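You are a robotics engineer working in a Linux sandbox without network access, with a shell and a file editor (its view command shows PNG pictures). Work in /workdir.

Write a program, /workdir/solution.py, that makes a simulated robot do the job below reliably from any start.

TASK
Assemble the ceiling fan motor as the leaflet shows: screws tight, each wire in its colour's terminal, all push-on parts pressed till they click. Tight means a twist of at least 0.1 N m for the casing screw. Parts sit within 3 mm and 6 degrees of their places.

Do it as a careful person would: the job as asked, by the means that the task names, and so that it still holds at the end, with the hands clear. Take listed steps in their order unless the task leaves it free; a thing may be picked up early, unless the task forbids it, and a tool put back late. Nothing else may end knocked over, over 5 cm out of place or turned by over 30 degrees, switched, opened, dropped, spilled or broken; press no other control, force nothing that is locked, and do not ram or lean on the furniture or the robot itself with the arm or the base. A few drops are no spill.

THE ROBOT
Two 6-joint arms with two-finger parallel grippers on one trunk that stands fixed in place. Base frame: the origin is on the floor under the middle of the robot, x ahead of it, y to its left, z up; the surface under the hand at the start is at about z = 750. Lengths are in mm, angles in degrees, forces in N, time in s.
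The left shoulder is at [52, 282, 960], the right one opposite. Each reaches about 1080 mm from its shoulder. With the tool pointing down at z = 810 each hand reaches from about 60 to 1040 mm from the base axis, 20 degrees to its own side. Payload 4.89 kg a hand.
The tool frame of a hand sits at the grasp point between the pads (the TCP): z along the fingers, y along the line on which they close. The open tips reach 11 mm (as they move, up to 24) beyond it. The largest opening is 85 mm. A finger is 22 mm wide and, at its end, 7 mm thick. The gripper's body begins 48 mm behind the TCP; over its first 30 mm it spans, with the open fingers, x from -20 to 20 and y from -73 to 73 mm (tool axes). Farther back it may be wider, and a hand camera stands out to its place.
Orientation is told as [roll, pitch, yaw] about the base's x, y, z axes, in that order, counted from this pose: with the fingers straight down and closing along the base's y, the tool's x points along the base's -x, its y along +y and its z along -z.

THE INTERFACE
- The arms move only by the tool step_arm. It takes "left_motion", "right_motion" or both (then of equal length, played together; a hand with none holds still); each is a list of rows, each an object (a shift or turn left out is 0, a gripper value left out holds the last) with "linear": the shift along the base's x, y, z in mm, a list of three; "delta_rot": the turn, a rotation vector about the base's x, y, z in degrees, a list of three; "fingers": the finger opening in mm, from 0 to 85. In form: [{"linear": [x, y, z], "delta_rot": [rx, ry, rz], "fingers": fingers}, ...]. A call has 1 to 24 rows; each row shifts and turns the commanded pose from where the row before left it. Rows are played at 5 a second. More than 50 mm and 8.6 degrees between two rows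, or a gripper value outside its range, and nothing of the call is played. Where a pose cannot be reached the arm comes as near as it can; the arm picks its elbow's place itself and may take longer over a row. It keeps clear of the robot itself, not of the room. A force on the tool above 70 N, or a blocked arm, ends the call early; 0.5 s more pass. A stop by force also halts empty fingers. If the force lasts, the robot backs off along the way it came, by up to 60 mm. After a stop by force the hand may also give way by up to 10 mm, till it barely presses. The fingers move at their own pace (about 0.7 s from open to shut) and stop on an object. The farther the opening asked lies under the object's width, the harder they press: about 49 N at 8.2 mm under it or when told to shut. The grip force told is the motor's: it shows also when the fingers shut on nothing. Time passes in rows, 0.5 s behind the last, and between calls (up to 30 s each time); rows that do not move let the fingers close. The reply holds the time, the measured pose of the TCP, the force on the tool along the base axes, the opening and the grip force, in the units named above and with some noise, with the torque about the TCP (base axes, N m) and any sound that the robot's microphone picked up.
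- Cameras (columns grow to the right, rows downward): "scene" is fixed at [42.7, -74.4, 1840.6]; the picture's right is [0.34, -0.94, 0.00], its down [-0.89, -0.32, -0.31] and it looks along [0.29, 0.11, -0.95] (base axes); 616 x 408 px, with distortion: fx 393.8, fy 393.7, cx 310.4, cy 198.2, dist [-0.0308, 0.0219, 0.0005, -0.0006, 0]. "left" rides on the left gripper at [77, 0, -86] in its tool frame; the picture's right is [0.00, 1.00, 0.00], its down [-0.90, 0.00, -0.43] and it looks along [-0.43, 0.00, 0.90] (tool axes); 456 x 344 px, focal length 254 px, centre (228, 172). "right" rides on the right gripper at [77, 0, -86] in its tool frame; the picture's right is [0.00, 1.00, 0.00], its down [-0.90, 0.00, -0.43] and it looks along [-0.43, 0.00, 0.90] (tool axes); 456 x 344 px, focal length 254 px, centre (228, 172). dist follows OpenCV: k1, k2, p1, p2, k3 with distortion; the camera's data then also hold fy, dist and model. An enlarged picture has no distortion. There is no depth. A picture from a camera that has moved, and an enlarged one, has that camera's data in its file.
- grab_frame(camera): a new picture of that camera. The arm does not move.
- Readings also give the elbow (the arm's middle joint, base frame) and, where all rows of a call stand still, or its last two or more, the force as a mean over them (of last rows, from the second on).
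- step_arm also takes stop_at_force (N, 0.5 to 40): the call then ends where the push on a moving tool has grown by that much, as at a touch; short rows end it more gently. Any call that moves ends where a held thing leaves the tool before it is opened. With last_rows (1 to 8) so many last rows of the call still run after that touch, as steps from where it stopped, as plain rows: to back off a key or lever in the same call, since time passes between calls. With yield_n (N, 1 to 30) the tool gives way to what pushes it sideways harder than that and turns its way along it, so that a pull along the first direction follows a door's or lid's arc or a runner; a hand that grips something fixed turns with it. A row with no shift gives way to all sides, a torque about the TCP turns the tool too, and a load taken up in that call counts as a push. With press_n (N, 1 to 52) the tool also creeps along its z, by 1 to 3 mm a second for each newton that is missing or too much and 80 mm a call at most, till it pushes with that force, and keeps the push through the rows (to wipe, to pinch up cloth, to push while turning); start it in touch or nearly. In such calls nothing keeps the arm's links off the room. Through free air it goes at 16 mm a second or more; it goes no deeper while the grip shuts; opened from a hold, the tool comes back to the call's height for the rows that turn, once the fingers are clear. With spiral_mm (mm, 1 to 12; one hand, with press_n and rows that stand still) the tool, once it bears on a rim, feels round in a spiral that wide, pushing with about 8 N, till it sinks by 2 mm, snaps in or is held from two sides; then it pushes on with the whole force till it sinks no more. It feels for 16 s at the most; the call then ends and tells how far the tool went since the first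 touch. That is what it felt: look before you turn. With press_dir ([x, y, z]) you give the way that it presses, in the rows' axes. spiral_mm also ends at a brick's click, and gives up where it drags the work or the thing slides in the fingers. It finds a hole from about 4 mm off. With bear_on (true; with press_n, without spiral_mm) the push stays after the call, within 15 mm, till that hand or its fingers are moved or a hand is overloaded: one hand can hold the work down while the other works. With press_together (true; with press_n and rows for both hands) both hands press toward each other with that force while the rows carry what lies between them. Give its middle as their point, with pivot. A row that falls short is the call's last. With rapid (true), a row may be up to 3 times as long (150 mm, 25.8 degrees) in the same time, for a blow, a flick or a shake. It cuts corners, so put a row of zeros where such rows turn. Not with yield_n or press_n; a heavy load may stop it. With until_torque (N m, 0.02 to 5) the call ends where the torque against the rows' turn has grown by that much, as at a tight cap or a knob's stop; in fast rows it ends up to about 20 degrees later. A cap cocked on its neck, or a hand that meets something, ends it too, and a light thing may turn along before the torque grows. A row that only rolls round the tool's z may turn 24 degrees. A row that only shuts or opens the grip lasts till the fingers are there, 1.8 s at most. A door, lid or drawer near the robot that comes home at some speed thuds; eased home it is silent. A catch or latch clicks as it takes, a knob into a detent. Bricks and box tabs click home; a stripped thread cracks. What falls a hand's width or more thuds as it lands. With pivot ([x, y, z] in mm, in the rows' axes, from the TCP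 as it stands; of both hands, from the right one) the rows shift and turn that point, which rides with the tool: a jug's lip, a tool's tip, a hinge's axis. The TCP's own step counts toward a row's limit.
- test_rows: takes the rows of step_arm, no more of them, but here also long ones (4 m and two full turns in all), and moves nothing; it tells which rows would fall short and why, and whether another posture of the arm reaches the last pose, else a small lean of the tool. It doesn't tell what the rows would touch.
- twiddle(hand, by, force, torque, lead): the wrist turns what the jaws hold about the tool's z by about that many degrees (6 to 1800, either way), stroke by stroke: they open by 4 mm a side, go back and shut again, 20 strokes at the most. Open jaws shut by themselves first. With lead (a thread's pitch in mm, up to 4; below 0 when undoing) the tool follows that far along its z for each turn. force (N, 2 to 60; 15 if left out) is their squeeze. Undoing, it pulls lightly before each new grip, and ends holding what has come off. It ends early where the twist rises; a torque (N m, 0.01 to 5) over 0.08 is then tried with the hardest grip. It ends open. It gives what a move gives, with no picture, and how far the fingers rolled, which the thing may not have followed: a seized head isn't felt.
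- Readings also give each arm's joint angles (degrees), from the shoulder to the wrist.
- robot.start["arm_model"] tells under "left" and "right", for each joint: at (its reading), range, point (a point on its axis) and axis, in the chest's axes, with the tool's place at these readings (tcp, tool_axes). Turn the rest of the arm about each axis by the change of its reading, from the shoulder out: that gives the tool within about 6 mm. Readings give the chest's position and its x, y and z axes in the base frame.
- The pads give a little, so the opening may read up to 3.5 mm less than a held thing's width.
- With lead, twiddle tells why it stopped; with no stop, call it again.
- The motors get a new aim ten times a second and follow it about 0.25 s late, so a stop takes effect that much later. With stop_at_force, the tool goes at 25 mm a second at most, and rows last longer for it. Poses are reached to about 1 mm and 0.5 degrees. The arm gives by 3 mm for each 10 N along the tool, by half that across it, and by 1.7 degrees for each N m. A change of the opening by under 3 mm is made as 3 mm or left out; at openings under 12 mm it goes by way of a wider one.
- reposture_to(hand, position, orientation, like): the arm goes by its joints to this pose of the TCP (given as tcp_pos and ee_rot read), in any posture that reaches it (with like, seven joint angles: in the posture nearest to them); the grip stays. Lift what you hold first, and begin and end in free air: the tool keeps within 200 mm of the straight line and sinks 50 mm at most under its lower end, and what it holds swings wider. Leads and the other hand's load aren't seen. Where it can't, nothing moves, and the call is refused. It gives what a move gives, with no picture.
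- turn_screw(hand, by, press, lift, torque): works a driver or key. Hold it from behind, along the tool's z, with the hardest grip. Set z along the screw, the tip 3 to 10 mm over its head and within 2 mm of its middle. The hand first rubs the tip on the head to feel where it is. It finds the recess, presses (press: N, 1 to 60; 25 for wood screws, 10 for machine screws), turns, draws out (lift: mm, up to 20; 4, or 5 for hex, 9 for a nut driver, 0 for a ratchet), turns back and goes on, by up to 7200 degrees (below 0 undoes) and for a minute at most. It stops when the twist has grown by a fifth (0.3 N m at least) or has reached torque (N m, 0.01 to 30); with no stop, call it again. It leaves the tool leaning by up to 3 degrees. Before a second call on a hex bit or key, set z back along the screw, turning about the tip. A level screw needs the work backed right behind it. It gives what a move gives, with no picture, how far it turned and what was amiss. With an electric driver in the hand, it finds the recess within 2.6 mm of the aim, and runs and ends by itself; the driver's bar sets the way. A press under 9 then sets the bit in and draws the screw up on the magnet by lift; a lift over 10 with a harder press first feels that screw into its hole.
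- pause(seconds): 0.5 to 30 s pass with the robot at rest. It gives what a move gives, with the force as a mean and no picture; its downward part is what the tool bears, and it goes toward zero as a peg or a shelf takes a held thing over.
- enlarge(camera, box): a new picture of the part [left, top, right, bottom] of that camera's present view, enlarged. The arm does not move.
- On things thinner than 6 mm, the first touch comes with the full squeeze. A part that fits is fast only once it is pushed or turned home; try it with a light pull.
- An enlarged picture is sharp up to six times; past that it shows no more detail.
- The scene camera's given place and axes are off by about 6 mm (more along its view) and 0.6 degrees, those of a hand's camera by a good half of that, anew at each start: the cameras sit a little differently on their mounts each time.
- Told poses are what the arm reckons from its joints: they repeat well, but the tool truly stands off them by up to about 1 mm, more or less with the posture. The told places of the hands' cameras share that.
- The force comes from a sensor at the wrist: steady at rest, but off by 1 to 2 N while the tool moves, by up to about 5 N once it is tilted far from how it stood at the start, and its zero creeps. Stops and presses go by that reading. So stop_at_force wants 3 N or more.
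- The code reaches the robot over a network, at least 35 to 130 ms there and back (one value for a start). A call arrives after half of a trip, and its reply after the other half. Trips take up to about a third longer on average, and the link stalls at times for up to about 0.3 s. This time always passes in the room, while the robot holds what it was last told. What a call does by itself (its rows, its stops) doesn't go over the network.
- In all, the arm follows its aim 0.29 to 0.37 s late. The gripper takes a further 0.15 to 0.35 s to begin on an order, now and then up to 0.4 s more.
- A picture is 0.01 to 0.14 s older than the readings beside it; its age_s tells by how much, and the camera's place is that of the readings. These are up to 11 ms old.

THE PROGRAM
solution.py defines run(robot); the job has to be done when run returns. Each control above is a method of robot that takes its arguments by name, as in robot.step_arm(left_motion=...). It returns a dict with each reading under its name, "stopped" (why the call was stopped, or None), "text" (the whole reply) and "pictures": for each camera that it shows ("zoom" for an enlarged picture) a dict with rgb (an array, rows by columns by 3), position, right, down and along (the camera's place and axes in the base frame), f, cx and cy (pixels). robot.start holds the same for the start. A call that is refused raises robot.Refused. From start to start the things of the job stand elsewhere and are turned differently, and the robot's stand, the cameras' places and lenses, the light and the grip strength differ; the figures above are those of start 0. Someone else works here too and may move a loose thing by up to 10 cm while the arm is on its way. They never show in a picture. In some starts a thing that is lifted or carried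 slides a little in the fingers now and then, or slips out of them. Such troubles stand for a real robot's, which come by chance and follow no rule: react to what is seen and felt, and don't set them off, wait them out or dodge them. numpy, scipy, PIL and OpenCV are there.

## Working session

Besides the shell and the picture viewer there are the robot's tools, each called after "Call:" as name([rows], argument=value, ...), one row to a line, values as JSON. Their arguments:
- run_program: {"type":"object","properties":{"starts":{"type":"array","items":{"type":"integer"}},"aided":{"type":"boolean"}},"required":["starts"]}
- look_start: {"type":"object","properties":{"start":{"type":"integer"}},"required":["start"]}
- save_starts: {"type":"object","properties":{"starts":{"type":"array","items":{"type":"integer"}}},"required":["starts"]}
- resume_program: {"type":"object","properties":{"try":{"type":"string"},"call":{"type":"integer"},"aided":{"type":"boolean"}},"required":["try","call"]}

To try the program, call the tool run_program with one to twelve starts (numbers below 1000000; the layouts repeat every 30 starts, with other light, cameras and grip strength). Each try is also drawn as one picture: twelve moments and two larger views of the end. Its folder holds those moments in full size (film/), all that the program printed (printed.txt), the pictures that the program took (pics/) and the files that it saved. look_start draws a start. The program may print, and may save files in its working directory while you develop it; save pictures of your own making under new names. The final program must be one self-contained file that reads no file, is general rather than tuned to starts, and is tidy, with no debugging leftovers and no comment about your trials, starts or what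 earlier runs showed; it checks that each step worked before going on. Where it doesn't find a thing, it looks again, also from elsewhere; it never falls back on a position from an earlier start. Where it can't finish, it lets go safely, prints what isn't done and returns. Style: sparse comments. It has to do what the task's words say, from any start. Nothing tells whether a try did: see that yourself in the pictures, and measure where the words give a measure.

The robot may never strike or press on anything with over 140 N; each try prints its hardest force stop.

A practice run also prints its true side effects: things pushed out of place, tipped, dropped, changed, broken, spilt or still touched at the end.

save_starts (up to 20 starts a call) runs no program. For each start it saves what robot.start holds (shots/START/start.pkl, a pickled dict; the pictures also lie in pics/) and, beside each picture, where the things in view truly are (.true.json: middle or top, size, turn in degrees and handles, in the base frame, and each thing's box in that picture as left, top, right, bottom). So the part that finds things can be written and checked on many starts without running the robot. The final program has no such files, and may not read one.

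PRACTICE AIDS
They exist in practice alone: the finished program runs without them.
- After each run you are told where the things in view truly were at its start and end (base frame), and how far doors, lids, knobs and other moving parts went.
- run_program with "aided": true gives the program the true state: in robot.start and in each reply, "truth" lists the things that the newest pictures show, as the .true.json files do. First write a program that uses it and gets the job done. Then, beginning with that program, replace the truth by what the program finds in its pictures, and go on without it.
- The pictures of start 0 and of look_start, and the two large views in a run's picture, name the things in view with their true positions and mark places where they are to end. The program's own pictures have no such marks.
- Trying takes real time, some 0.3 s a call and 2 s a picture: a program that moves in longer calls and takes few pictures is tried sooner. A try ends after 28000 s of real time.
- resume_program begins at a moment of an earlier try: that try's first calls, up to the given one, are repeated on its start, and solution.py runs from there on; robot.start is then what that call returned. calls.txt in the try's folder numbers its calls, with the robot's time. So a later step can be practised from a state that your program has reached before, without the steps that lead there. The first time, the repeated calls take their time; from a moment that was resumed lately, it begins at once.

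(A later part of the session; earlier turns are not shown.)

```bash
cd /workdir && sed -n 905,1380p solution.py
```

```text
    raise Stuck(f"the {arm.side} camera's views of the bearing seat disagree")


# The job board in its own axes (origin under the casing's middle): its edges and what stands up from it.
BOARD_LOW, BOARD_HIGH = vec(-205, -440), vec(165, 440)
SEAT_HEIGHT = 11.0
WALL_Y = 612.0
NEST = [
    (vec(0, 0, 31), 96),
    *[(106 * heading(angle) + step * heading(angle + 90) + 14 * UP, 9) for angle in (60, 180, 300) for step in (-11, 0, 11)],
]
FIXTURES = NEST + [
    (vec(-110, -205, 14), 25),
    *[(vec(-160, y, 9), 8) for y in (5, 45, 85)],
    *[(vec(-150, y, 14), 8) for y in (150, 275, 345)],
    *[(vec(x, -330, 14), 8) for x in (10, -35, -80)],
    *[(vec(290, y, 255), 70) for y in range(-200, 201, 100)],
]


@dataclass(eq=False)
class Thing:
    part: Part
    pose: Pose
    likely: float = 1.0  # how much its place looked like it from afar

    @property
    def middle(self):
        return self.pose.point(0, 0, (self.part.top - self.part.foot) / 2)

    def skin(self):
        part = self.part
        rings = [rim(radius, z, int(radius / 3) + 4) for radius in np.arange(part.radius, 0, -25)
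                 for z in np.linspace(-part.foot, part.top, int((part.top + part.foot) / 25) + 2)]
        return self.pose.edges(np.vstack(rings))[:, :3]


def dotted(*corners):
    """Points at most 5 mm apart along the line through the corners."""
    corners = np.array(corners, float)
    return np.vstack([np.linspace(a, b, int(np.linalg.norm(b - a) / 5) + 2) for a, b in zip(corners, corners[1:])])


def gripper_skin(opening):
    """Points on the outside of a gripper and its camera, in tool axes."""
    tip, gap = tip_reach(opening), opening / 2
    finger = dotted((11, gap, tip), (11, gap + 7, tip), (11, gap + 9, tip - 18), (11, gap + 15, tip - 37),
                    (20, gap + 28, tip - 52), (20, 73, -48), (20, 0, -48))
    camera = dotted((-40, 25, -70), (100, 25, -68), (100, 25, -110))
    half = np.vstack([finger * [x, 1, 1] for x in np.linspace(-1, 1, 7)] + [camera * [1, y, 1] for y in (0, 0.3, 0.7, 1)])
    return np.vstack([half, half * [1, -1, 1]])


def behind_fingers(points, opening):
    """Which points (tool axes) the fingers hide from the hand's camera."""
    hidden = np.zeros(len(points), bool)
    for face in (-11, 11):
        share = (CAMERA_AT[0] - face) / np.maximum(CAMERA_AT[0] - points[:, :1], CAMERA_AT[0] - face)
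        _, y, z = (CAMERA_AT + share * (points - CAMERA_AT)).T
        back, out = tip_reach(opening) - z, np.abs(y) - opening / 2
        hidden |= (points[:, 0] < 11) & (back > -1) & (out > -0.7) & (out < 9 + back)
    return hidden


def gripped_pose(thing, view, opening, doubt=1.0):
    """A held thing's pose in the tool, where it may have slid or swung between the pads; and the fit's quality."""
    part = thing.part
    pads = Pose((tip_reach(opening) - min(part.depth, 24) / 2) * UP)
    inner = pads.inverse() @ thing.pose

    def shape(eye):
        edges = inner.edges(part.shape(inner.local(eye)))
        points = edges[:, :3] + pads.at
        return edges[~behind_fingers(points, opening) & view.inside(view.project(points))]

    spread = vec(1.0, 0.8, 1.5, 1.5 if part.depth < 10 or part is ROTOR else 0.5, 2.0, 1.5 if part.period else 0.2)
    fits = [fit_pose(shape, pads, [view], 0.5 * doubt * spread, part.reaches(1.2, 0.8, 0.5), start)
            for start in likely_changes(shape, pads, view, doubt * spread, 0.3 + part.extent / 150)]
    pose, share = max(fits, key=lambda fit: fit[1])
    return pose @ inner, share


def placed(points, pose):
    return points @ pose.axes.T + pose.at


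class Bench:
    """What is known to stand on the table."""

    def __init__(self, casing):
        self.board = Pose(casing.at - SEAT_HEIGHT * UP, turn_z(wrap(casing.yaw, 120)))
        self.things = []
        self.littered = []  # where something was laid down and may still lie

    def standing(self, fixtures):
        return [(self.board.point(*top), radius) for top, radius in fixtures]

    def cylinders(self, but=None, fixtures=FIXTURES):
        loose = [piece for thing in self.things if thing is not but for piece in outline(thing.part, thing.pose)]
        return self.standing(fixtures) + loose

    def gaps(self, points, but):
        tops, radii = map(np.array, zip(*self.cylinders(but)))
        return np.linalg.norm(points[:, None, :2] - tops[:, :2], axis=2) - radii, tops[:, 2]

    def off_board(self, points):
        local = placed(np.atleast_2d(points), self.board.inverse())[:, :2]
        return np.maximum(BOARD_LOW - local, local - BOARD_HIGH).max(1)

    def ground(self, points):
        return self.board.at[2] - TABLE_DROP * (self.off_board(points).min() > 0)

    def supports(self, thing):
        """Whether the thing is about as high as one that lies on the table or the board."""
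        return -TABLE_DROP - 5 < thing.middle[2] - self.board.at[2] < thing.part.extent + 12

    def slopes(self, thing):
        """The rotations by which the thing may be tipped over the board's edges near it."""
        local, reach = self.board.local(thing.middle), thing.part.radius + 10
        steepest = np.degrees(np.arctan2(1.5 * TABLE_DROP, thing.part.radius))
        outward = [side * self.board.axes[:, i] for side, edge in ((-1, BOARD_LOW), (1, BOARD_HIGH)) for i in (0, 1)
                   if abs(local[i] - edge[i]) < reach]
        return [turn(angle * np.cross(UP, way)) for way in outward for angle in steepest * np.linspace(0.25, 1.25, 5)]

    def room(self, points, but=None):
        """How far the points are from all else that stands about."""
        gaps, tops = self.gaps(points, but)
        depth = self.board.at[2] - points[:, 2]
        edge = self.off_board(points)[depth > 0].min(initial=99) * (depth.max() < TABLE_DROP)
        return min(np.maximum(gaps, points[:, 2:] - tops).min(), edge)

    def rise(self, points, margin, unseen):
        """How far the points must rise to pass over everything, and over unseen things that tall."""
        gaps, tops = self.gaps(points, None)
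        floor = np.maximum(np.where(gaps < 18, tops, 0).max(1) + margin, self.board.at[2] + max(margin, unseen))
        return max(0.0, (floor - points[:, 2]).max())

    def free_spot(self, side, need=60.0):
        """A bare place on the board, in easy reach of the arm on that side."""
        spots = [self.board.point(x, y, 0) for x in range(-100, 101, 20) for y in range(-300, 221, 20)]
        spots = [spot for spot in spots if flat(spot - ARM_BASE * [1, side, 1]) < 780]
        room = self.gaps(np.array(spots), None)[0].min(1)
        for place in self.littered:
            room = np.minimum(room, np.linalg.norm(spots - place, axis=1) - 15)
        wish = self.board.point(50, 210 * side, 0)
        return max(zip(spots, room), key=lambda entry: min(entry[1], need) - 0.03 * flat(entry[0] - wish))[0]

    def clears_wall(self, arm, hand):
        """The left forearm stands out beside its wrist, toward the wall."""
        wrist = hand.point(0, 0, -242)
        slew = np.radians(bearing(wrist - arm.base)) + np.arcsin(min(1.0, 127 / flat(wrist - arm.base)))
        forearm = -100 * np.sin(slew) + 195 * np.cos(slew) + 45 * abs(np.sin(slew))
        return self.board.local(wrist)[1] + max(forearm * (arm.sign > 0), 105) < WALL_Y - 10


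AWKWARD = 100.0  # from this cost on, a grasp is taken only if neither arm has a better one
NUDGE = 30.0
LEANS = (-30, -45)  # close before its own shoulder, an arm reaches the table only with the tool leaning


@dataclass
class Grasp:
    hand: Pose
    width: float
    opening: float
    cost: float = 0.0
    final: bool = True  # whether the thing can be fitted or handed on from this grasp
    grounded: bool = False  # whether the finger tips go down to what the thing lies on
    lean: float = 0.0


def top_grip(thing, axes):
    part = thing.part
    return Pose(thing.pose.point(0, 0, part.top - part.depth + tip_reach(part.width)) - part.aside * axes[:, 0], axes)


def upright_grasps(thing):
    part, pose = thing.part, thing.pose
    if part is HOLDER:
        yaws = wrap(pose.yaw + vec(-90, 90))
    else:
        yaws = np.arange(-165, 166, 15)
    lean = turn_onto(UP, pose.axis) if pose.tilt > 3 else np.eye(3)
    for yaw in yaws:
        for side in (-1, 1) if part is ROTOR else (0,):
            hand = top_grip(thing, lean @ tool(yaw)).shifted(side * 68.6 * lean @ heading(yaw + 90))
            swing = 200 * abs(lean[:, 2] @ heading(yaw))  # a leaning thing swings unless the pads close along its lean
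            for play in (14, 8):
                yield Grasp(hand, part.width, part.width + play, 14 - play + swing)


def low_grasps(thing, bench, point, forward, width, cost, lean=0):
    """Grasps with the fingers' lowest edge beside the point, just under it or on the ground."""
    perch = thing.skin()[:, 2].min()
    for back, play in ((0, 12), (0, 6), (180, 12), (180, 6))[:2 if lean else 4]:
        axes, opening = tool(forward + back, lean), max(width + play, 12.5)
        edge = axes @ vec(11 * np.sign(lean), 0, tip_reach(width))
        skin = placed(gripper_skin(opening), Pose(point - edge, axes))
        ground = perch if perch > bench.board.at[2] + 12 else bench.ground(skin[skin[:, 2] < skin[:, 2].min() + 1])
        lowest = max(ground + 0.8, point[2] - 7)
        shallow = max(0, lowest + 1.5 - max(point[2], thing.middle[2]))
        if shallow < 3.5:
            yield Grasp(Pose(vec(*point[:2], lowest) - edge, axes), width, opening,
                        cost + 12 - play + 15 * max(shallow, shallow ** 2) + back * (thing.part is DRIVER),
                        final=not cost, grounded=lowest < ground + 1, lean=lean)


def waist_grasps(thing, bench):
    """Across a lying thing and clear of its top end."""
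    along, width = thing.part.waist
    return low_grasps(thing, bench, thing.pose.point(0, 0, along), bearing(thing.pose.axis), width, 0)


def rough_grasps(thing, bench):
    """Any grasp that gets the thing into the open, with its thickest place between the pads."""
    along = bearing(thing.pose.axis)
    thickest = thing.pose.point(0, 0, 7.5) if thing.part is SCREW else thing.middle
    for lean in LEANS if thing.pose.tilt < 20 else (0, *LEANS):
        for yaw in [*wrap(along + np.arange(0, 180, 15), 180), bench.board.yaw, bench.board.yaw + 90]:
            ahead, across = heading(yaw), heading(yaw + 90)
            width, skew = np.ptp(thing.skin() @ across), abs(thing.pose.axis @ across)
            cost = AWKWARD + 10 * skew + 28 * skew ** 2 * abs(thing.pose.axis @ ahead)
            fits = width < min(72, 2 * thing.part.radius + 25) and not (lean and abs(yaw) > 45)
            for shift in np.linspace(-1, 1, 13) * max(12, 0.6 * thing.part.extent) if fits else ():
                point = thickest + shift * ahead + (thing.middle - thickest) @ across * across
                lopsided = shift ** 2 + (skew * (point - thing.middle) @ ahead) ** 2
                yield from low_grasps(thing, bench, point, yaw, width, cost + lopsided / 4, lean)


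def nudges(thing, bench):
    """The shut fingers set beside the thing to push it into the open: the last resort where it offers no grip."""
    pieces = outline(thing.part, thing.pose)
    for angle in range(0, 360, 15):
        way = heading(angle)
        top, radius = min(pieces, key=lambda piece: piece[0] @ way - piece[1])
        tip = top - min(1.3 * radius, 9) * UP - (radius + 12) * way
        ends = np.array([at + NUDGE * way - min(size, 9) * UP for at, size in pieces])
        cost = 5 * AWKWARD - 2 * min(bench.room(ends, thing) - 30, 0) + 10 * max(0, bench.off_board(ends).min() - 10)
        yield Grasp(Pose(tip + tip_reach(0) * UP, tool(wrap(angle + 90, 180))), 0, 0, cost, final=False)


def kinship(a, b):
    """1 if two grasps put the fingers in about the same places, less if they are only of one kind and close by."""
    apart = np.linalg.norm(a.hand.at - b.hand.at)
    aligned = np.abs((a.hand.axes * b.hand.axes).sum(0)).min() > np.cos(np.radians(10))
    return 1.0 if apart < 6 and aligned else 0.4 * (apart < 25 and a.final and b.final)


def grasps(thing, bench, failed):
    """The grasps that may leave room for the gripper, the best first."""
    part, tilt = thing.part, thing.pose.tilt
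    options = [*(upright_grasps(thing) if tilt < (20 if part is SCREW else 45) else ()),
               *(waist_grasps(thing, bench) if tilt > 65 and part.waist else ()),
               *(rough_grasps(thing, bench) if part is not DRIVER else ()),
               *(nudges(thing, bench) if not part.weight else ())]
    roomy = []
    for grasp in options:
        room, yaw = bench.room(placed(gripper_skin(grasp.opening), grasp.hand), thing), swing_and_yaw(grasp.hand.axes)[1]
        if room > -6 and abs(yaw) <= 171:
            risks = (room < 3) + 2 * (room < 0.8) + sum(kinship(grasp, other) for other in failed)
            grasp.cost += 3 * max(0, 9 - room) + abs(yaw) / 30 + 1.3 * AWKWARD * risks
            roomy.append(grasp)
    return sorted(roomy, key=lambda grasp: grasp.cost)


class Worker:
    """Finds, fetches and carries the things on the bench."""

    def __init__(self, robot):
        self.link = Link(robot)
        self.left, self.right = self.arms = Arm(self.link, "left"), Arm(self.link, "right")
        self.bench = self.casing = None
        self.leads = {part: [] for part in PARTS}
        self.found_at, self.failed_grips = {}, []

    def other(self, arm):
        return self.right if arm is self.left else self.left

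    def settle_in(self):
        self.park(self.right)
        seat = calibrate(self.left, find_casing(self.left))
        views = self.views_over(self.left, seat)
        self.park(self.left)
        self.right.offset = self.right.offset + seat - calibrate(self.right, seat)
        views += self.views_over(self.right, seat)
        close = []
        for slant in (12, 30):
            self.right.move(viewpoint(seat, 290, slant=slant), rest=2)
            close.append(self.right.close_up(seat, 235))
        self.casing, score = identify(LOWER_CASING, close, seat, seat[2] - SEAT_HEIGHT, 5)
        if score < 0.3:
            raise Trouble("the lower casing is not seen clearly")
        self.bench = Bench(self.casing)
        self.take_stock(PARTS, views)

    def aloft(self, arm):
        """The way up over all on the bench, out from the robot and back to the arm's own side."""
        reach = arm.pose.at - arm.base
        x, y, _ = arm.base + reach * min(1, 760 / flat(reach))
        x, z = max(x, 420), max(arm.pose.at[2], 1040)
        return [arm.pose.shifted(np.clip(930 - arm.pose.at[2], 0, 130) * UP), Pose([x, y, z], arm.pose.axes),
                Pose([x, arm.sign * max(arm.sign * y, 0), z], arm.pose.axes)]

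    def park(self, arm, tucked=False):
        """Tucked in, the arm leaves room beside its shoulder for the other hand."""
        wide = Pose([430, 360 * arm.sign, 1440], tool())
        rest = Pose([270, 130 * arm.sign, 1480], tool()) if tucked else wide
        other = self.other(arm)
        for _ in range(3):
            if np.linalg.norm(arm.pose.at - rest.at) < 25:
                return
            if not tucked and other.cramped_at(other.pose.at):
                self.travel(other, Pose([380, 0.6 * other.pose.at[1], other.pose.at[2]], other.pose.axes))
            self.go(arm, *([*self.aloft(arm), wide] if arm.pose.at[2] < 1400 else []), rest)

    def go(self, arm, *goals, **options):
        if not arm.move(*goals, **options):
            arm.move(rest=3)
            self.check_load(arm)
            raise Trouble(f"the {arm.side} arm was stopped on its way")

    def overview(self, arm, point):
        self.go(arm, *self.aloft(arm), viewpoint(point, 380, lean=-14, slant=14), fingers=85, rest=1)
        return [arm.picture()] + [arm.enlarged(vec(column, 114), 92) for column in (114, 342)]

    def views_over(self, arm, centre, shift=(0, 0)):
        return [view for x in (55, -150)
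                for view in self.overview(arm, centre + [x + shift[0], 220 * arm.sign + shift[1], -SEAT_HEIGHT])]

    def take_stock(self, parts, views, claims=True):
        """Notes the likely places of the parts; with claims, not where other things are thought to be."""
        for part in parts:
            sharp = [view for view in views if part.extent > 45 or view.f > 300]
            taken = self.bench.cylinders(fixtures=NEST) if claims else self.bench.standing(NEST)
            places = spot(part, sharp, self.bench.board, taken)
            things = [Thing(part, *place) for place in places[:6 if part is SCREW else 3]]
            self.leads[part] = sorted(things + self.leads[part], key=lambda thing: -thing.likely)
            self.bench.things += [thing for thing in things[:3 if part is SCREW else 1] if thing.likely > 0.3]

    def scan_motor(self, part):
        """Notes where the part may have fallen onto the motor."""
        arm = next(self.stances(self.casing.at))[0]
        self.go(arm, *self.aloft(arm), viewpoint(self.casing.at, 340, slant=12), fingers=85, rest=1)
        view, grain = arm.close_up(self.casing.at, 230 + part.extent), max(0.9, part.extent / 30)
        hits = [search(part, Pose(self.bench.board.point(0, 0, perch + height), turn_y(tilt)), view, 100, grain,
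                       turns=part.turns(tilt, grain)) for perch in (10, 33, 56) for tilt, height in postures(part)]
        self.leads[part].append(Thing(part, *max(hits, key=lambda hit: hit[1])))

    def skin(self, arm, opening):
        return np.vstack([gripper_skin(opening)] + ([arm.load.skin()] if arm.load else []))

    def travel(self, arm, goal, fingers=None, margin=15.0, rest=0):
        """Goes to the goal, or as low over it as is safe, keeping clear of all that stands on the way."""
        skin = np.vstack([self.skin(arm, opening) for opening in {arm.opening, fingers or arm.opening}])
        for _ in range(2):
            path = [arm.pose, *stages(arm.pose, goal, 30)]
            heights = [pose.at[2] + self.bench.rise(placed(skin, pose), margin, 46 * (0 < i < len(path) - 1))
                       for i, pose in enumerate(path)]
            heights = np.minimum(np.maximum.accumulate(heights), np.maximum.accumulate(heights[::-1])[::-1])
            lifted = [Pose([*pose.at[:2], max(heights[max(i - 1, 0):i + 2])], pose.axes) for i, pose in enumerate(path)]
            if fingers is not None and lifted[0].at[2] > arm.pose.at[2] + 1:
                self.go(arm, lifted[0])
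            end = Pose([*goal.at[:2], heights[-1]], goal.axes)
            self.go(arm, *lifted, end, fingers=fingers, rest=rest)
            if np.linalg.norm(arm.pose.at - end.at) < 4:
                return
        raise Trouble(f"the {arm.side} arm fell short")

    def check_load(self, arm):
        if arm.load and not arm.gripping:
            thing, arm.load = Thing(arm.load.part, arm.carried), None
            thing.pose.at[2] += self.bench.board.at[2] + min(thing.part.radius, 15) - thing.middle[2]
            self.doubt(thing)
            raise Trouble(f"the {thing.part.name} slipped out")

    def doubt(self, thing):
        """Makes this the first place to look for the thing."""
        self.forget(thing)
        self.bench.things.append(thing)
        self.leads[thing.part].insert(0, thing)

    def forget(self, thing):
        self.bench.things = [other for other in self.bench.things if other is not thing]

    def can_do(self, arm, *hands, fingers=None):
        """Whether the arm gets to these poses from above, and up and away again."""
        away = Pose(self.casing.at + 200 * UP, tool())
        return (all(self.bench.clears_wall(arm, hand) for hand in hands)
                and arm.reaches([hands[0].shifted(30 * UP), *hands, hands[-1].shifted(70 * UP), away], fingers))

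    def arm_near(self, point):
        return self.left if self.bench.board.local(point)[1] > 0 else self.right

    def stances(self, point, first=None, leans=(0, *LEANS)):
        """The free arms that may work at the point, each with a lean of its tool and the other arm out of its way."""
        first = first or self.arm_near(point)
        for lean in leans:
            for arm in (first, self.other(first)):
                distance = flat(point - arm.base)
                if not arm.load and (distance < 320 if lean else distance > 235):
                    self.park(self.other(arm), tucked=arm.cramped_at(point))
                    yield arm, lean

    def two_views(self, point, size, first=None, yaws=(0, 45, -45, 90, -90, 135, -135, 165, -165), aslant=False):
        """An arm that can work at the point, and two close views of it."""
        angles = ((-40, 25), (40, 25)) if aslant else ((0, 3), (0, 25)) if size < 100 else ((0, 12), (0, 30))
        for arm, lean in self.stances(point, first):
            for yaw in yaws:
                goals = [viewpoint(point, max(175, 1.25 * size), yaw + swing, lean, slant) for swing, slant in angles]
                if self.can_do(arm, *goals, *([] if lean else [Pose(point + 25 * UP, tool(yaw))]), fingers=85):
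                    views = []
                    for goal in goals:
                        self.travel(arm, goal, fingers=85, rest=2)
                        views.append(arm.close_up(point, size))
                    return arm, views
        return None, []

    def inspect(self, thing, leeway):
        """Looks closely at where the thing is thought to be; returns the arm that saw it there."""
        part, size = thing.part, 2.1 * thing.part.extent + 28
        arm, views = self.two_views(thing.middle, size)
        if not arm:
            return None
        where = thing.pose.at, self.bench.ground(thing.middle), 12 + 0.1 * size
        pose, score = identify(part, views, *where, self.bench.slopes(thing))
        if score < max(part.sure, 0.56) and thing.likely > 0.5:
            pose, score = max((pose, score), identify_fallen(part, views, *where), key=lambda fit: fit[1])
        fitted = part is SCREW and pose.tilt < 8 and abs(flat(pose.at - self.casing.at) - BOLT_CIRCLE) < 3
        if fitted or score < part.sure - leeway + 0.1 * (not self.bench.supports(Thing(part, pose))):
            return None
        thing.pose = pose
        return arm

    def find(self, part):
        for shift in ((0, 0), (40, 50), (-30, -50), None):
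            expected = bool(self.leads[part]) and self.leads[part][0] in self.bench.things
            while self.leads[part]:
                thing = self.leads[part].pop(0)
                try:
                    arm = self.inspect(thing, 0 if shift == (0, 0) else 0.04)
                finally:
                    self.forget(thing)
                if arm:
                    self.bench.things = [other for other in self.bench.things
                                         if flat(other.middle - thing.middle) > (22 if other.part is part else 7)] + [thing]
                    return arm, thing
                if expected:
                    expected = False
                    near = self.bench.board.point(*np.clip(self.bench.board.local(thing.middle)[:2], (-150, -270), (70, 270)), 0)
                    self.take_stock([part], self.overview(next(self.stances(near, leans=(0,)))[0], near))
            if shift:
                views = []
                for arm in self.arms:
                    self.park(self.other(arm))
                    views += self.views_over(arm, self.casing.at, shift)
                self.take_stock([part], views, claims=shift == (0, 0))
                if shift != (0, 0):
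                    self.scan_motor(part)
        raise Stuck(f"the {part.name} is not to be found")

    def choose(self, thing, looker):
        options = grasps(thing, self.bench, self.failed_grips)
        for awkward in (False, True):
            kind = [grasp for grasp in options if (grasp.cost >= AWKWARD) == awkward]
            for arm, lean in self.stances(thing.middle, looker, sorted({grasp.lean for grasp in kind}, key=abs)):
                tried = []
                for grasp in kind:
                    yaw = swing_and_yaw(grasp.hand.axes)[1]
                    if grasp.lean == lean and all(abs(yaw - other) > 10 for other in tried):
                        if self.can_do(arm, grasp.hand, fingers=grasp.opening):
                            return arm, grasp
                        tried.append(yaw)
        raise Trouble(f"there is no way to grip the {thing.part.name}")

    @staticmethod
    def close_on(arm, part, width, exact=True):
```

```bash
cd /workdir && sed -n 1380,1760p solution.py
```

```text
    def close_on(arm, part, width, exact=True):
        """Shuts the fingers; tells whether they hold something that wide or, if it need not be exact, narrower.
        A screw that lies askew turns between them, so on that they shut bit by bit, lest they climb onto it."""
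        level, slack = arm.pose.at[2], 2.5 + 0.08 * width
        for opening in np.arange(width - 4, -2, -4) if part is SCREW and not exact else [width - part.squeeze]:
            arm.grip(max(0, opening))
            arm.move(rest=1)
            if arm.opening > opening + 2.5 or arm.pose.at[2] > level + 1:
                break
        arm.held_width = arm.opening
        return arm.gripping and (-slack if exact else -width) < arm.opening + 0.5 - width < slack

    def grasp(self, arm, thing, grasp):
        name, hand = thing.part.name, grasp.hand
        clear = 8 + max(top[2] for top, _ in outline(thing.part, thing.pose)) - hand.point(0, 0, 24.4)[2]
        hover = hand.shifted(-clear * hand.axis)
        self.travel(arm, hover, fingers=grasp.opening, margin=8)
        met = arm.pose.at[2] > hover.at[2] + 3 and arm.touch(hover, pace=5)
        if not met:
            arm.settle(hover)
        if met or arm.touch(hand.shifted(5 * grasp.grounded * hand.axis), force=4):
            if (hand.at - arm.pose.at) @ hand.axis > 2:
                arm.shift(-clear * hand.axis)
                raise Trouble(f"a finger met something beside the {name}")
            arm.ease_off(1 + tip_reach(grasp.width) - tip_reach(grasp.opening))
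        if not self.close_on(arm, thing.part, grasp.width, exact=grasp.final):
            arm.grip(grasp.opening)
            arm.move(hover)
            raise Trouble(f"the fingers missed the {name}")

    def pick(self, arm, thing, grasp):
        try:
            self.grasp(arm, thing, grasp)
            self.forget(thing)
            low, arm.load = arm.pose, Thing(thing.part, arm.pose.inverse() @ thing.pose)
            if not arm.shift(25 * UP, pace=6):
                arm.move(rest=3)
            self.check_load(arm)
            snagged = np.linalg.norm(arm.reading("force") + thing.part.weight * UP) > 8
            if snagged or (grasp.final and arm.opening < arm.held_width - 3):
                arm.touch(low)
                self.doubt(self.release(arm))
                raise Trouble(f"the {thing.part.name} does not come away freely")
        except Trouble:
            self.failed_grips.append(grasp)
            raise

    def nudge(self, arm, thing, grasp):
        way = grasp.hand.axes[:, 1] * np.sign(grasp.hand.local(thing.middle)[1])
        self.failed_grips.append(grasp)
        self.travel(arm, grasp.hand, fingers=0, margin=8, rest=3)
        if not arm.touch(grasp.hand, 4):
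            arm.touch(grasp.hand.shifted(NUDGE * way), 6)
            thing.pose = thing.pose.shifted(0.7 * (arm.pose.at - grasp.hand.at))
        arm.move(arm.pose.shifted(-3 * way), arm.pose.shifted(40 * UP - 3 * way), pace=10)
        self.doubt(thing)

    def fetch(self, part):
        """Returns the arm that now holds the part."""
        for _ in range(3):
            looker, thing = self.find(part)
            self.found_at.setdefault(part, thing.pose)
            try:
                arm, grasp = self.choose(thing, self.arm_near(self.found_at[part].at) if part is DRIVER else looker)
                (self.pick if grasp.width else self.nudge)(arm, thing, grasp)
            except Trouble:
                if thing in self.bench.things:
                    self.doubt(thing)
                raise
            if grasp.final:
                self.bench.littered = [place for place in self.bench.littered if flat(place - thing.middle) > 25]
                return arm
            if arm.load:
                self.lay_down(arm, grasp.lean)
        raise Trouble(f"the {part.name} offers no good grip")

    def hold(self, part):
        return next((arm for arm in self.arms if arm.load), None) or self.fetch(part)

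    def hold_upright(self, part):
        """Returns the arm that holds the part by its top end."""
        arm = self.hold(part)
        return arm if arm.holds_by_top else self.hand_over(arm)

    def release(self, arm):
        thing = Thing(arm.load.part, arm.carried)
        arm.load = None
        opening = min(85, max(12.5, arm.opening + 8))
        for _ in range(2):
            if arm.opening < opening - 2:
                arm.grip(opening)
        self.bench.things.append(thing)
        return thing

    def set_down(self, arm, hand):
        self.park(self.other(arm))
        self.travel(arm, hand)
        if arm.touch(hand.shifted(-12 * UP)):
            arm.shift(0.6 * UP)
        self.check_load(arm)
        thing = self.release(arm)
        self.doubt(thing)
        if thing.part is SCREW and thing.pose.tilt > 150:  # on its head it offers no grip, so a finger tips it over
            arm.shift(12 * UP, pace=6)
            arm.touch(arm.pose.shifted(22 * arm.pose.axes[:, 1]))
        arm.shift((12 + thing.part.depth) * UP, pace=10)

    def lay_down(self, arm, lean=0):
        """Puts the held thing on a bare place; if it lies, then across the board, ready for a hand-over."""
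        part = arm.load.part
        place = self.bench.free_spot(-1 if part is DRIVER else arm.sign, part.extent + 45)
        level = Pose(place, tool() @ arm.load.pose.axes)
        axes = tool(wrap(90 - bearing(level.axis), 180) if level.tilt > 20 and not lean else 0, lean)
        hand = Pose(place - axes @ arm.load.middle, axes)
        hand.at[2] += place[2] - placed(self.skin(arm, arm.opening), hand)[:, 2].min()
        self.bench.littered.append(place)
        self.set_down(arm, hand)

    def put_back(self, arm):
        """Lays the held thing down as it was found, or else on a bare place."""
        arm = self.hand_back(arm) if arm.holds_by_top else arm
        hand = self.found_at[arm.load.part] @ arm.load.pose.inverse()
        if self.can_do(arm, hand):
            self.set_down(arm, hand)
        else:
            self.lay_down(arm)

    def look_in_hand(self, arm):
        """Corrects the held thing's pose in the tool from the hand's camera."""
        self.check_load(arm)
        part = arm.load.part
        view = arm.close_up(arm.pose.point(*arm.load.middle), 2.1 * part.extent + 15).rebase(arm.pose)
        pose, share = gripped_pose(arm.load, view, arm.opening)
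        if share < 0.55:
            pose, share = max((pose, share + 0.1), gripped_pose(arm.load, view, arm.opening, 3), key=lambda fit: fit[1])
        if share < 0.45:
            raise Trouble(f"the {part.name} sits badly in the fingers")
        arm.load.pose = pose

    def present(self, arm, slope):
        """Holds the thing out over a bare place, its top end sloping up toward the other arm (or, with -1, this one)."""
        part, held = arm.load.part, arm.load.pose
        side = -slope * arm.sign
        place = self.bench.free_spot(-1 if part is not SCREW else arm.sign) + 140 * UP
        axes = turn([45 * side, 0, 0]) @ tool(-90 * side * np.sign(held.axis[0])) if slope > 0 else tool()
        axes = turn_onto(axes @ held.axis, [0, side, 1]) @ axes
        if self.other(arm).pose.at[2] < 1400:
            self.park(self.other(arm))
        self.travel(arm, Pose(place - axes @ held.point(0, 0, part.top), axes), rest=1)
        self.park(self.other(arm))
        self.look_in_hand(arm)
        return Thing(part, arm.carried)

    def take_from(self, giver, hand, width, depth):
        """The other hand comes in along its axis to this pose and takes the held thing; returns that arm."""
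        taker, part = self.other(giver), giver.load.part
        near = hand.shifted(-(depth + 15) * hand.axis)
        self.go(taker, near.shifted(-135 * hand.axis), near, fingers=width + 12)
        taker.settle(near)
        met = not taker.touch(hand) and np.linalg.norm(taker.pose.at - hand.at) < 2.5
        if not (met and self.close_on(taker, part, width)):
            taker.grip(width + 12)
            taker.shift(-(depth + 40) * hand.axis, pace=15)
            self.park(taker)
            raise Miss(f"the {part.name} did not change hands")
        taker.load = Thing(part, taker.pose.inverse() @ giver.carried)
        giver.load = None
        giver.grip(max(14, giver.opening + 12))
        giver.shift(-75 * giver.pose.axis, pace=15)
        self.park(giver)
        self.check_load(taker)
        return taker

    def hand_over(self, giver):
        """The other hand takes a thing that is held across by its top end; returns that arm."""
        thing = self.present(giver, 1)
        return self.take_from(giver, top_grip(thing, turn_onto(UP, thing.pose.axis) @ tool()), thing.part.width, thing.part.depth)

    def hand_back(self, giver):
        """The other hand takes a thing that is held by its top end across, as it first lay; returns that arm."""
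        thing = self.present(giver, -1)
        lying = Thing(thing.part, self.found_at[thing.part])
        grasp = min(waist_grasps(lying, self.bench), key=lambda grasp: abs(swing_and_yaw(grasp.hand.axes)[1]))
        return self.take_from(giver, thing.pose @ lying.pose.inverse() @ grasp.hand, grasp.width + 2, 2 * thing.part.radius)


@dataclass
class Fitting:
    """How a part goes in. Heights are those of its origin."""

    part: Part
    height: float  # of its place over the bearing seat
    snug: float  # if it bears higher than this over its place, it stands on a rim
    yaws: tuple = (0, 30, -30, 60, -60, 90, -90)  # of the tool, the best first
    short: float = 0.0  # how far over its place it is let go
    push: tuple = ()  # the forces tried in the grip until it clicks
    thumb: float = None  # the opening with which the finger tips press it home, if they do
    look: dict = None  # how it is viewed in its place, if it does not click


SHAFT_HEIGHT, HOLE_HEIGHT, HOLDER_HEIGHT = 115.8, 19.0, 91.3
LOOSE_HEAD_HEIGHT, TIGHT_HEAD_HEIGHT = 32.6, 27.2
SCREW_YAWS = {0: (165, -165, 150, -150), 120: (-60, -45, -75), 240: (60, 45, 75)}
SCREW_TORQUE = 0.22
FREE_TURNS = 1930.0  # degrees that a screw surely turns before its head seats


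def bit_tip(arm):
    """The tip of the held driver in the tool's axes."""
    return arm.load.pose.point(0, 0, -DRIVER.foot)


def turning_point(poses, tip, head):
    """The bit's tip in the tool and the screw's recess, from guesses of both and tool poses with the bit engaged."""
    def misses(x):
        gaps = [(pose.point(*x[:2], tip[2])[:2] - x[2:]) / 0.4 for pose in poses]
        return np.concatenate([*gaps, (x[:2] - tip[:2]) / 2, (x[2:] - head[:2]) / 0.7])

    x = least_squares(misses, np.append(tip[:2], head[:2])).x
    return vec(*x[:2], tip[2]), vec(*x[2:], poses[-1].point(*tip)[2])


class Fitter(Worker):
    """Puts the motor together."""

    def __init__(self, robot):
        super().__init__(robot)
        self.fitted, self.heads, self.shaft = {}, {}, None
        self.turned = dict.fromkeys(SCREW_YAWS, 0.0)

    def persist(self, step, *arguments, tries=9):
        """Repeats the step until it works; what is held is put down in between, unless the grip is still good."""
        held_on, put_down = 0, False
        for left in reversed(range(tries)):
            try:
                if put_down:
                    self.empty_hands()
                if put_down and held_on and self.bench:
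                    self.follow_board()
                return step(*arguments)
            except (Trouble, self.link.robot.Refused, ValueError, cv2.error) as trouble:
                if not left:
                    raise Stuck(str(trouble)) from None
                held_on = held_on + 1 if isinstance(trouble, Miss) else 0
                put_down = held_on % 3 == 0

    def empty_hands(self):
        for arm in self.arms:
            self.check_load(arm)
            if arm.load:
                (self.put_back if arm.load.part is DRIVER else self.lay_down)(arm)

    def follow_board(self):
        """Sees from high up whether the motor has been shifted; if so, the board and all on it have gone along."""
        part, height = (UPPER_CASING, 20.5) if UPPER_CASING in self.fitted else (CASING_RIM, 0)
        view = self.overview(next(self.stances(self.casing.at))[0], self.casing.at)[0]
        seen, score = search(part, self.on_axis(height), view, 130, 1.5, turns=(-6, -3, 0, 3, 6))
        shift = seen.at - self.on_axis(height).at
        if score > 0.3 and flat(shift) > 5:
            self.casing, self.bench.board, self.shaft = self.casing.shifted(shift), self.bench.board.shifted(shift), None
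            self.heads = {angle: head + shift for angle, head in self.heads.items()}
            self.found_at = {part: pose.shifted(shift) for part, pose in self.found_at.items()}
            for thing in self.bench.things:
                thing.pose = thing.pose.shifted(shift)

    def on_axis(self, height, over=None):
        x, y, _ = self.casing.at if over is None else over
        return Pose([x, y, self.casing.at[2] + height], turn_z(self.casing.yaw))

    def views_of(self, thing, **options):
        lower = min(self.arms, key=lambda arm: arm.pose.at[2])
        arm, views = self.two_views(thing.middle, 2.1 * thing.part.extent + 28, lower, **options)
        if not arm:
            raise Miss(f"no hand gets a view of the {thing.part.name}")
        return views

    def measure(self, part, guess, yaws=(0, 45, -45), aslant=False, sure=0.45):
        """The part's pose near the guess, from other sides if it is not seen clearly; None if it is not there."""
        fits = []
        for first in range(len(yaws)):
            views = self.views_of(Thing(part, guess), yaws=yaws[first:] + yaws[:first], aslant=aslant)
            fits.append(pin_down(part, guess, views, 12 if part in (SHAFT_TOP, SCREW_HEAD) else 5))
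            if fits[-1][1] > sure:
                break
        pose, share = max(fits, key=lambda fit: fit[1])
        return pose if share > 0.7 * sure else None

    def locate(self, part, guess, **options):
        pose = self.measure(part, guess, **options)
        if pose is None or abs(pose.at[2] - guess.at[2]) > 3.5:
            raise Miss(f"the {part.name} is not where it should be")
        return pose

    def locate_turned(self, thing):
        """The pose of a thing that may have turned any way round the motor's axis."""
        part = thing.part
        for yaws in ((0, 30, -30), (90, 60, -60), (-90, -60, 60)):
            views = self.views_of(thing, yaws=yaws)
            found, _ = search(part, thing.pose, views[0], 3, part.grain, turns=part.turns(0, 0.8 * part.grain))
            pose, share = fit_pose(part.shape, found, views, (1, 1, 0.3, 0.05, 0.05, 2), part.reaches(1.2, 0.7, 0.5))
            if share > 0.3:
                return Pose([*pose.at[:2], thing.pose.at[2]], turn_z(pose.yaw))
        raise Miss(f"the {part.name} is not seen clearly")

    def over_seat(self, height):
        part, level = (RED_BEARING, 4) if RED_BEARING in self.fitted else (SEAT, 0)
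        return self.on_axis(height, self.locate(part, self.on_axis(level)).at)

    def over_shaft(self, height):
        self.shaft = self.locate(SHAFT_TOP, self.on_axis(SHAFT_HEIGHT, self.shaft)).at
        return self.on_axis(height, self.shaft)

    def over_rim(self, height):
        pose = self.locate_turned(Thing(CASING_RIM, self.on_axis(0)))
        self.casing = Pose(pose.at, turn_z(wrap(pose.yaw, 120)))
        return self.over_shaft(height)

    def over_hole(self, angle):
        def place(height):
            guess = self.on_axis(HOLE_HEIGHT, self.casing.at + BOLT_CIRCLE * heading(self.casing.yaw + angle))
            hole = self.locate(SCREW_HOLE, guess, yaws=self.tangents(angle)).at
            self.heads[angle] = self.on_axis(LOOSE_HEAD_HEIGHT, hole).at
            return self.on_axis(height, hole)

        return place

    def tangents(self, angle):
        yaw = wrap(self.casing.yaw + angle + 90, 180)
        return yaw, yaw + 20, yaw - 20

    def over_holder(self, at):
        return lambda height: self.on_axis(height, self.find_holder().point(*at))

    def find_holder(self):
        holder = self.fitted[HOLDER]
        holder.pose = self.locate_turned(Thing(HOLDER, self.on_axis(HOLDER_HEIGHT, holder.pose.at)))
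        return holder.pose

    @staticmethod
    def hand_for(arm, place, yaw):
        """The tool pose, turned about that far, that brings the held thing to the place."""
        held, period = arm.load.pose, arm.load.part.period
        if period:
            yaw += wrap(place.yaw - Pose(held.at, tool(yaw) @ held.axes).yaw, period)
        axes = turn_onto(tool(yaw) @ held.axis, place.axis) @ tool(yaw)
        return Pose(place.at - axes @ held.at, axes)

    def hover(self, arm, place, yaws):
        """Brings the held thing over its place, in line with it; returns the tool pose that has it there."""
        self.park(self.other(arm))
        if arm.load.part is ROTOR:  # it is held by one wall, and the fingers must pass between the screw bosses
            yaws = np.sign(arm.load.pose.at[1]) * np.array(yaws)
        yaw = next((yaw for yaw in place.yaw + np.array(yaws) if self.can_do(arm, self.hand_for(arm, place, yaw))), None)
        if yaw is None:
            raise Trouble(f"the {arm.side} arm cannot bring the {arm.load.part.name} to its place")
        slide = min(arm.load.part.depth - 4, 30)
        self.travel(arm, self.hand_for(arm, place, yaw), margin=8 + slide, rest=1)
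        if arm.opening < 0.7 * arm.held_width:
            arm.load.pose = arm.load.pose.shifted(slide * UP)
            raise Trouble(f"the {arm.load.part.name} has slid in the fingers")
        self.look_in_hand(arm)
        hand = self.hand_for(arm, place, yaw)
        over = hand.shifted(max(arm.carried.at[2] - place.at[2], arm.pose.at[2] - hand.at[2]) * UP)
        arm.settle(over)
        return hand

    def insert(self, arm, fitting, place):
        """Guides the held thing down to its place, feeling for the way if it stands on a rim."""
        def height():
            return arm.carried.at[2] - place.at[2]

        hand = self.hover(arm, place, fitting.yaws)
        end = fitting.short - 1 if fitting.short else -7 if fitting.push else -3
        borne = arm.touch(hand.shifted(end * UP), 8) or arm.bearing_down > 3
        for _ in range(2):
            self.check_load(arm)
            before = height()
            if before > fitting.snug:
                arm.press(12, 3, spiral_mm=4)
                arm.press(2)
                if before - 1.5 > height() > max(end, 0) + 2:
```

```bash
cd /workdir && sed -n 1760,2050p solution.py
```

```text
                if before - 1.5 > height() > max(end, 0) + 2:
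                    arm.touch(arm.pose.shifted((end - height()) * UP), 8)
                if height() > before - 1.5:
                    break
        self.check_load(arm)
        if height() > fitting.snug or (fitting.push and not borne):
            self.go(arm, arm.pose.shifted(15 * UP), pace=6)
            raise Miss(f"the {fitting.part.name} does not go in")

    def push(self, arm, forces):
        clicks = self.link.clicks
        for force in forces:
            if self.link.clicks == clicks:
                arm.press(force)
        arm.press(2)

    def put(self, fitting, locate):
        """Fetches the part and lets it go in its place; returns the arm, the thing, and whether it is known to be home."""
        try:
            place = locate(fitting.height)
        except Miss:
            if fitting.part.weight and fitting.part in self.found_at:  # it may have fallen there and hide its place
                self.lay_down(self.hold(fitting.part))
            raise
        arm = self.hold_upright(fitting.part)
        clicks = self.link.clicks
        self.insert(arm, fitting, place)
        if fitting.push and self.link.clicks == clicks:
            self.push(arm, fitting.push)
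        self.check_load(arm)
        height = arm.carried.at[2] - place.at[2]
        thing = self.release(arm)
        thing.pose = place
        return arm, thing, self.link.clicks > clicks or (fitting.thumb is None and height < 2)

    def thumb(self, arm, thing, opening):
        """Presses on the thing with the finger tips; tells whether it clicked or sits as low as its place."""
        hand = Pose(thing.pose.point(0, 0, thing.part.top + tip_reach(opening)), tool(arm.yaw))
        over = hand.shifted(max(18, arm.pose.at[2] - hand.at[2]) * UP)
        self.go(arm, over)
        arm.grip(opening)
        clicks = self.link.clicks
        arm.touch(hand.shifted(-3 * UP))
        self.push(arm, (15, 28, 40, 50))
        height = arm.pose.at[2] - hand.at[2]
        self.go(arm, over)
        thing.pose = thing.pose.shifted((self.link.clicks == clicks) * max(height, 0) * UP)
        return self.link.clicks > clicks or -3 < height < 0.8

    def sits_well(self, thing, options):
        place, part = thing.pose, thing.part
        shown = {SCREW: SCREW_HEAD, SPACER: round_shaft(SPACER)}.get(part, part)
        pose = self.measure(shown, place.shifted((part.top - shown.top) * UP), **options)
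        if pose is None:
            return False
        thing.pose = pose = pose.shifted((shown.top - part.top) * UP)
        high = pose.at[2] - place.at[2] + part.radius * np.sin(np.radians(pose.tilt))
        twist = wrap(pose.yaw - place.yaw, part.period) if part.period else 0
        return flat(pose.at - place.at) < 3.2 and -3.5 < high < 2.4 and abs(twist) < 1.5

    def take_again(self, arm, thing, hand):
        """Lifts a badly seated thing out as it was put in; tells whether the fingers got it."""
        self.park(self.other(arm))
        grasp = min(upright_grasps(thing), key=lambda grasp: flat(grasp.hand.at - hand.at) + grasp.opening
                    + np.linalg.norm(rotvec(grasp.hand.axes @ hand.axes.T)))
        try:
            self.pick(arm, thing, grasp)
        except Trouble:
            return thing not in self.bench.things
        return True

    def fit(self, fitting, locate):
        for _ in range(3):
            arm, thing, home = self.persist(self.put, fitting, locate)
            hand, place = arm.pose, thing.pose
            for _ in range(2):
                thing.pose = place
                if fitting.look is not None:
                    home = self.persist(self.sits_well, thing, fitting.look)
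                elif fitting.thumb is not None and not home:
                    home = self.persist(self.thumb, arm, thing, fitting.thumb)
                if home:
                    self.fitted[fitting.part] = thing
                    return
                if self.persist(self.take_again, arm, thing, hand):
                    break
            self.forget(thing)
        raise Stuck(f"the {fitting.part.name} does not sit in its place")

    def sight_bit(self, arm):
        """The free hand's camera finds the driver's tip in the tool, from the side and with the tool in three turns."""
        watcher, views = self.other(arm), []
        tip = self.on_axis(150).point(70, 0, 0)
        self.park(watcher)
        self.travel(arm, Pose(tip - tool() @ bit_tip(arm), tool()))
        back = Pose(tip + [-30, 330 * watcher.sign, 150], tool())
        side_on = Pose(tip + [0, 170 * watcher.sign, 60], turn([-60 * watcher.sign, 0, 0]) @ tool(90 * watcher.sign))
        self.go(watcher, back, side_on, fingers=85, rest=1)
        for degrees in (0, 110, -220):
            arm.roll(degrees)
            views.append(watcher.close_up(arm.carried.point(0, 0, -DRIVER.foot), 70).rebase(arm.pose))
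        self.go(watcher, back)
        self.park(watcher)
        self.check_load(arm)
        held = arm.load.pose
        seen, score = crossing(BIT, Pose(held.point(0, 0, -DRIVER.foot), held.axes), views, 18)
        if score < 0.3:
            raise Miss("the driver's tip is not seen")
        arm.load.pose = Pose(seen - DRIVER.foot * unit(seen), turn_onto(held.axis, -seen) @ held.axes)

    def sight_head(self, arm, head):
        """The middle of a screw's top, as the hand with the driver sees it from two sides."""
        tip, views = bit_tip(arm), []
        for yaw in sorted((-75, 75), key=lambda yaw: abs(yaw - arm.yaw)):
            self.travel(arm, Pose(head + 35 * UP - tool(yaw) @ tip, tool(yaw)), rest=2)
            views.append(arm.close_up(head, 50))
        pose, share = pin_down(SCREW_HEAD, Pose(head), views, 14, 0.3)
        if share < 0.3:
            raise Miss("a screw's head is not seen")
        return pose.at

    @staticmethod
    def aim_at(arm, tip, point):
        for _ in range(6):
            miss = point - arm.pose.point(*tip)
            if flat(miss) > 0.6 or abs(miss[2]) > 2:
                arm.shift(miss, rest=1)

    def run_screw(self, arm, angle, degrees):
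        """Turns the screw at speed, stroke by stroke, and leaves the bit in its recess."""
        goal = self.turned[angle] + degrees
        for _ in range(6):
            reply = self.link.call("turn_screw", hand=arm.side, by=goal - self.turned[angle], press=10, lift=4,
                                   torque=SCREW_TORQUE)
            self.turned[angle] += sum(map(float, re.findall(r"turned: ([\d.]+)", reply["text"])))
            self.check_load(arm)
            if reply["stopped"] and not re.search("twist|torque", reply["stopped"]):
                raise Miss(reply["stopped"])
            if reply["stopped"] or self.turned[angle] > goal - 20:
                return

    def seat_screw(self, arm, angle):
        """The head meets its seat all at once, and at speed the driver would drag the motor round; so this goes slowly."""
        arm.press(10)
        engaged, adrift = [arm.pose], 0
        for _ in range(30):
            tip, recess = turning_point(engaged, bit_tip(arm), self.heads[angle])
            if arm.wrist < -140:
                self.draw_bit(arm, 7)
                for _ in range(4):
                    arm.roll(68, tip, pace=8)
                self.aim_at(arm, tip, recess + 5 * UP)
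                arm.press(10, 6)
            start = arm.wrist
            stopped = arm.roll(-24, tip, pace=1.2, press_n=10, until_torque=SCREW_TORQUE)["stopped"]
            self.turned[angle] += start - arm.wrist
            self.check_load(arm)
            height = arm.pose.point(*tip)[2] - recess[2]
            adrift = 0 if abs(height) < 1 else adrift + 1
            if height < -1 or adrift > 4:
                raise Miss("the bit has left the screw's recess")
            engaged += [] if adrift else [arm.pose]
            for _ in range(12 if stopped else 0):
                arm.roll(-1.1, tip, press_n=10)
                if arm.twist > SCREW_TORQUE + 0.05:
                    if recess[2] > self.casing.at[2] + TIGHT_HEAD_HEIGHT + 1.5:
                        raise Miss("a screw jams before its head is down")
                    return
        raise Miss("a screw does not tighten")

    def draw_bit(self, arm, lift):
        """The bit binds in the recess while it is twisted."""
        goal = arm.pose.at[2] + lift
        for _ in range(10):
            if abs(arm.twist) > 0.06:
                arm.roll(np.clip(3 * arm.twist, -2, 2) + 0.6 * np.sign(arm.twist))
            elif arm.bearing_down > 4:
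                arm.press(2)
            elif arm.pose.at[2] > goal - 2 or not arm.touch(arm.pose.shifted((goal - arm.pose.at[2]) * UP), 8):
                return
            else:
                arm.roll(2)
        raise Miss("the bit sticks in a screw")

    def tighten(self, angle):
        arm = self.hold_upright(DRIVER)
        self.sight_bit(arm)
        if arm.load.pose.point(0, 0, DRIVER.top)[2] > tip_reach(DRIVER.width) - DRIVER.depth + 9:
            arm = self.hand_over(self.hand_back(arm))
            self.sight_bit(arm)
        self.heads[angle] = self.sight_head(arm, self.heads[angle])
        self.go(arm, *[Pose(self.heads[angle] + over * UP - tool() @ bit_tip(arm), tool()) for over in (35, 7)], pace=15, rest=1)
        self.aim_at(arm, bit_tip(arm), self.heads[angle] + 6 * UP)
        try:
            self.run_screw(arm, angle, max(5, FREE_TURNS - self.turned[angle]))
            self.seat_screw(arm, angle)
        finally:
            self.draw_bit(arm, 25)
            arm.roll(-arm.wrist)

    def follow_casing(self):
        """Sees from the shaft and the screws' heads how the motor stands now."""
        seat, twists = self.over_shaft(0).at, []
        for angle, head in self.heads.items():
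            pose = self.measure(SCREW_HEAD, self.on_axis(TIGHT_HEAD_HEIGHT, head), self.tangents(angle))
            if pose:
                twists.append(wrap(bearing(pose.at - seat) - angle - self.casing.yaw))
        if not twists:
            raise Miss("the screws' heads are not seen")
        self.casing = Pose(seat, turn_z(self.casing.yaw + np.median(twists)))

    def return_driver(self):
        home = self.found_at[DRIVER]
        self.put_back(self.hold(DRIVER))
        _, driver = self.find(DRIVER)
        if flat(driver.pose.at - home.at) > 30 or abs(wrap(bearing(driver.pose.axis) - bearing(home.axis))) > 18:
            self.doubt(driver)
            raise Trouble("the screwdriver does not lie where it was")

    def square_holder(self):
        """Turns the holder, and with it the shaft, until it stands as the leaflet shows."""
        for _ in range(4):
            twist = wrap(self.casing.yaw - self.find_holder().yaw)
            if abs(twist) < 2:
                return
            holder, arm = self.fitted[HOLDER], min(self.arms, key=lambda arm: arm.pose.at[2])
            grasp = min(upright_grasps(holder), key=lambda grasp: grasp.opening + abs(swing_and_yaw(grasp.hand.axes)[1] + twist / 2))
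            self.grasp(arm, holder, grasp)
            arm.move(Pose(arm.pose.at, turn_z(twist) @ arm.pose.axes), rest=2)
            arm.grip(grasp.opening)
            holder.pose = self.on_axis(HOLDER_HEIGHT, holder.pose.at)
            self.go(arm, arm.pose.shifted(80 * UP), pace=15)
        raise Trouble("the terminal holder does not stay in its turn")

    def steps(self):
        """The leaflet's steps in their order, each as its name, a method and the method's arguments."""
        def fit(locate, part, *measures, **manner):
            return part.name, self.fit, Fitting(part, *measures, **manner), locate

        firm = (15, 28, 38, 44, 50)
        return [
            ("finding the parts", self.persist, self.settle_in),
            fit(self.over_seat, RED_BEARING, 4.0, 4.2, short=2, thumb=0),
            fit(self.over_seat, ROTOR, 21.7, 4.5, yaws=(30, -90, 150), look={}),
            fit(self.over_seat, STATOR, 18.3, 4.5, look={}),
            fit(self.over_shaft, SPACER, 31.3, 20, short=14, look={"aslant": True}),
            fit(self.over_rim, UPPER_CASING, 20.5, 3.5, look={}),
            fit(self.over_shaft, BLUE_BEARING, 63.6, 3.8, short=2, thumb=22),
            *[fit(self.over_hole(angle), SCREW, 23.0, 4.5, yaws=yaws, short=1, look={"yaws": (wrap(angle + 90, 180),)})
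              for angle, yaws in SCREW_YAWS.items()],
            *[("tightening a screw", self.persist, self.tighten, angle) for angle in SCREW_YAWS],
            ("putting the screwdriver back", self.persist, self.return_driver),
            ("finding how the motor stands", self.persist, self.follow_casing),
            fit(self.over_shaft, COLLAR, 73.5, 2.0),
            fit(self.over_shaft, HOLDER, HOLDER_HEIGHT, 15, yaws=(0,), push=firm, thumb=18.5),
            ("turning the holder", self.persist, self.square_holder),
            fit(self.over_holder(CUP_AT), CAPACITOR, 98.0, 10, yaws=(-90, 90), push=firm, thumb=0),
            *[fit(self.over_holder(TERMINAL_AT[colour]), wire, 107.7, 5.0, yaws=(0,), push=firm) for colour, wire in WIRES.items()],
            fit(self.over_shaft, CAP, 119.0, 10, yaws=(90, -90), push=(10,), thumb=0),
            ("turning the holder", self.persist, self.square_holder),
        ]

    def withdraw(self):
        """Leaves the hands empty and clear of the bench."""
        try:
            self.persist(self.empty_hands, tries=3)
        except Stuck as reason:
            print(f"A hand could not put down what it holds: {reason}.")
        for arm in self.arms:
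            arm.move(*self.aloft(arm), Pose([430, 360 * arm.sign, 1440], tool()))


def run(robot):
    fitter = Fitter(robot)
    steps = fitter.steps()
    for index, (_, step, *arguments) in enumerate(steps):
        try:
            step(*arguments)
        except Stuck as reason:
            print(f"Stopped because {reason}. Not done: {', '.join(name for name, *_ in steps[index:])}.")
            break
    else:
        print("The motor is assembled.")
    fitter.withdraw()
```

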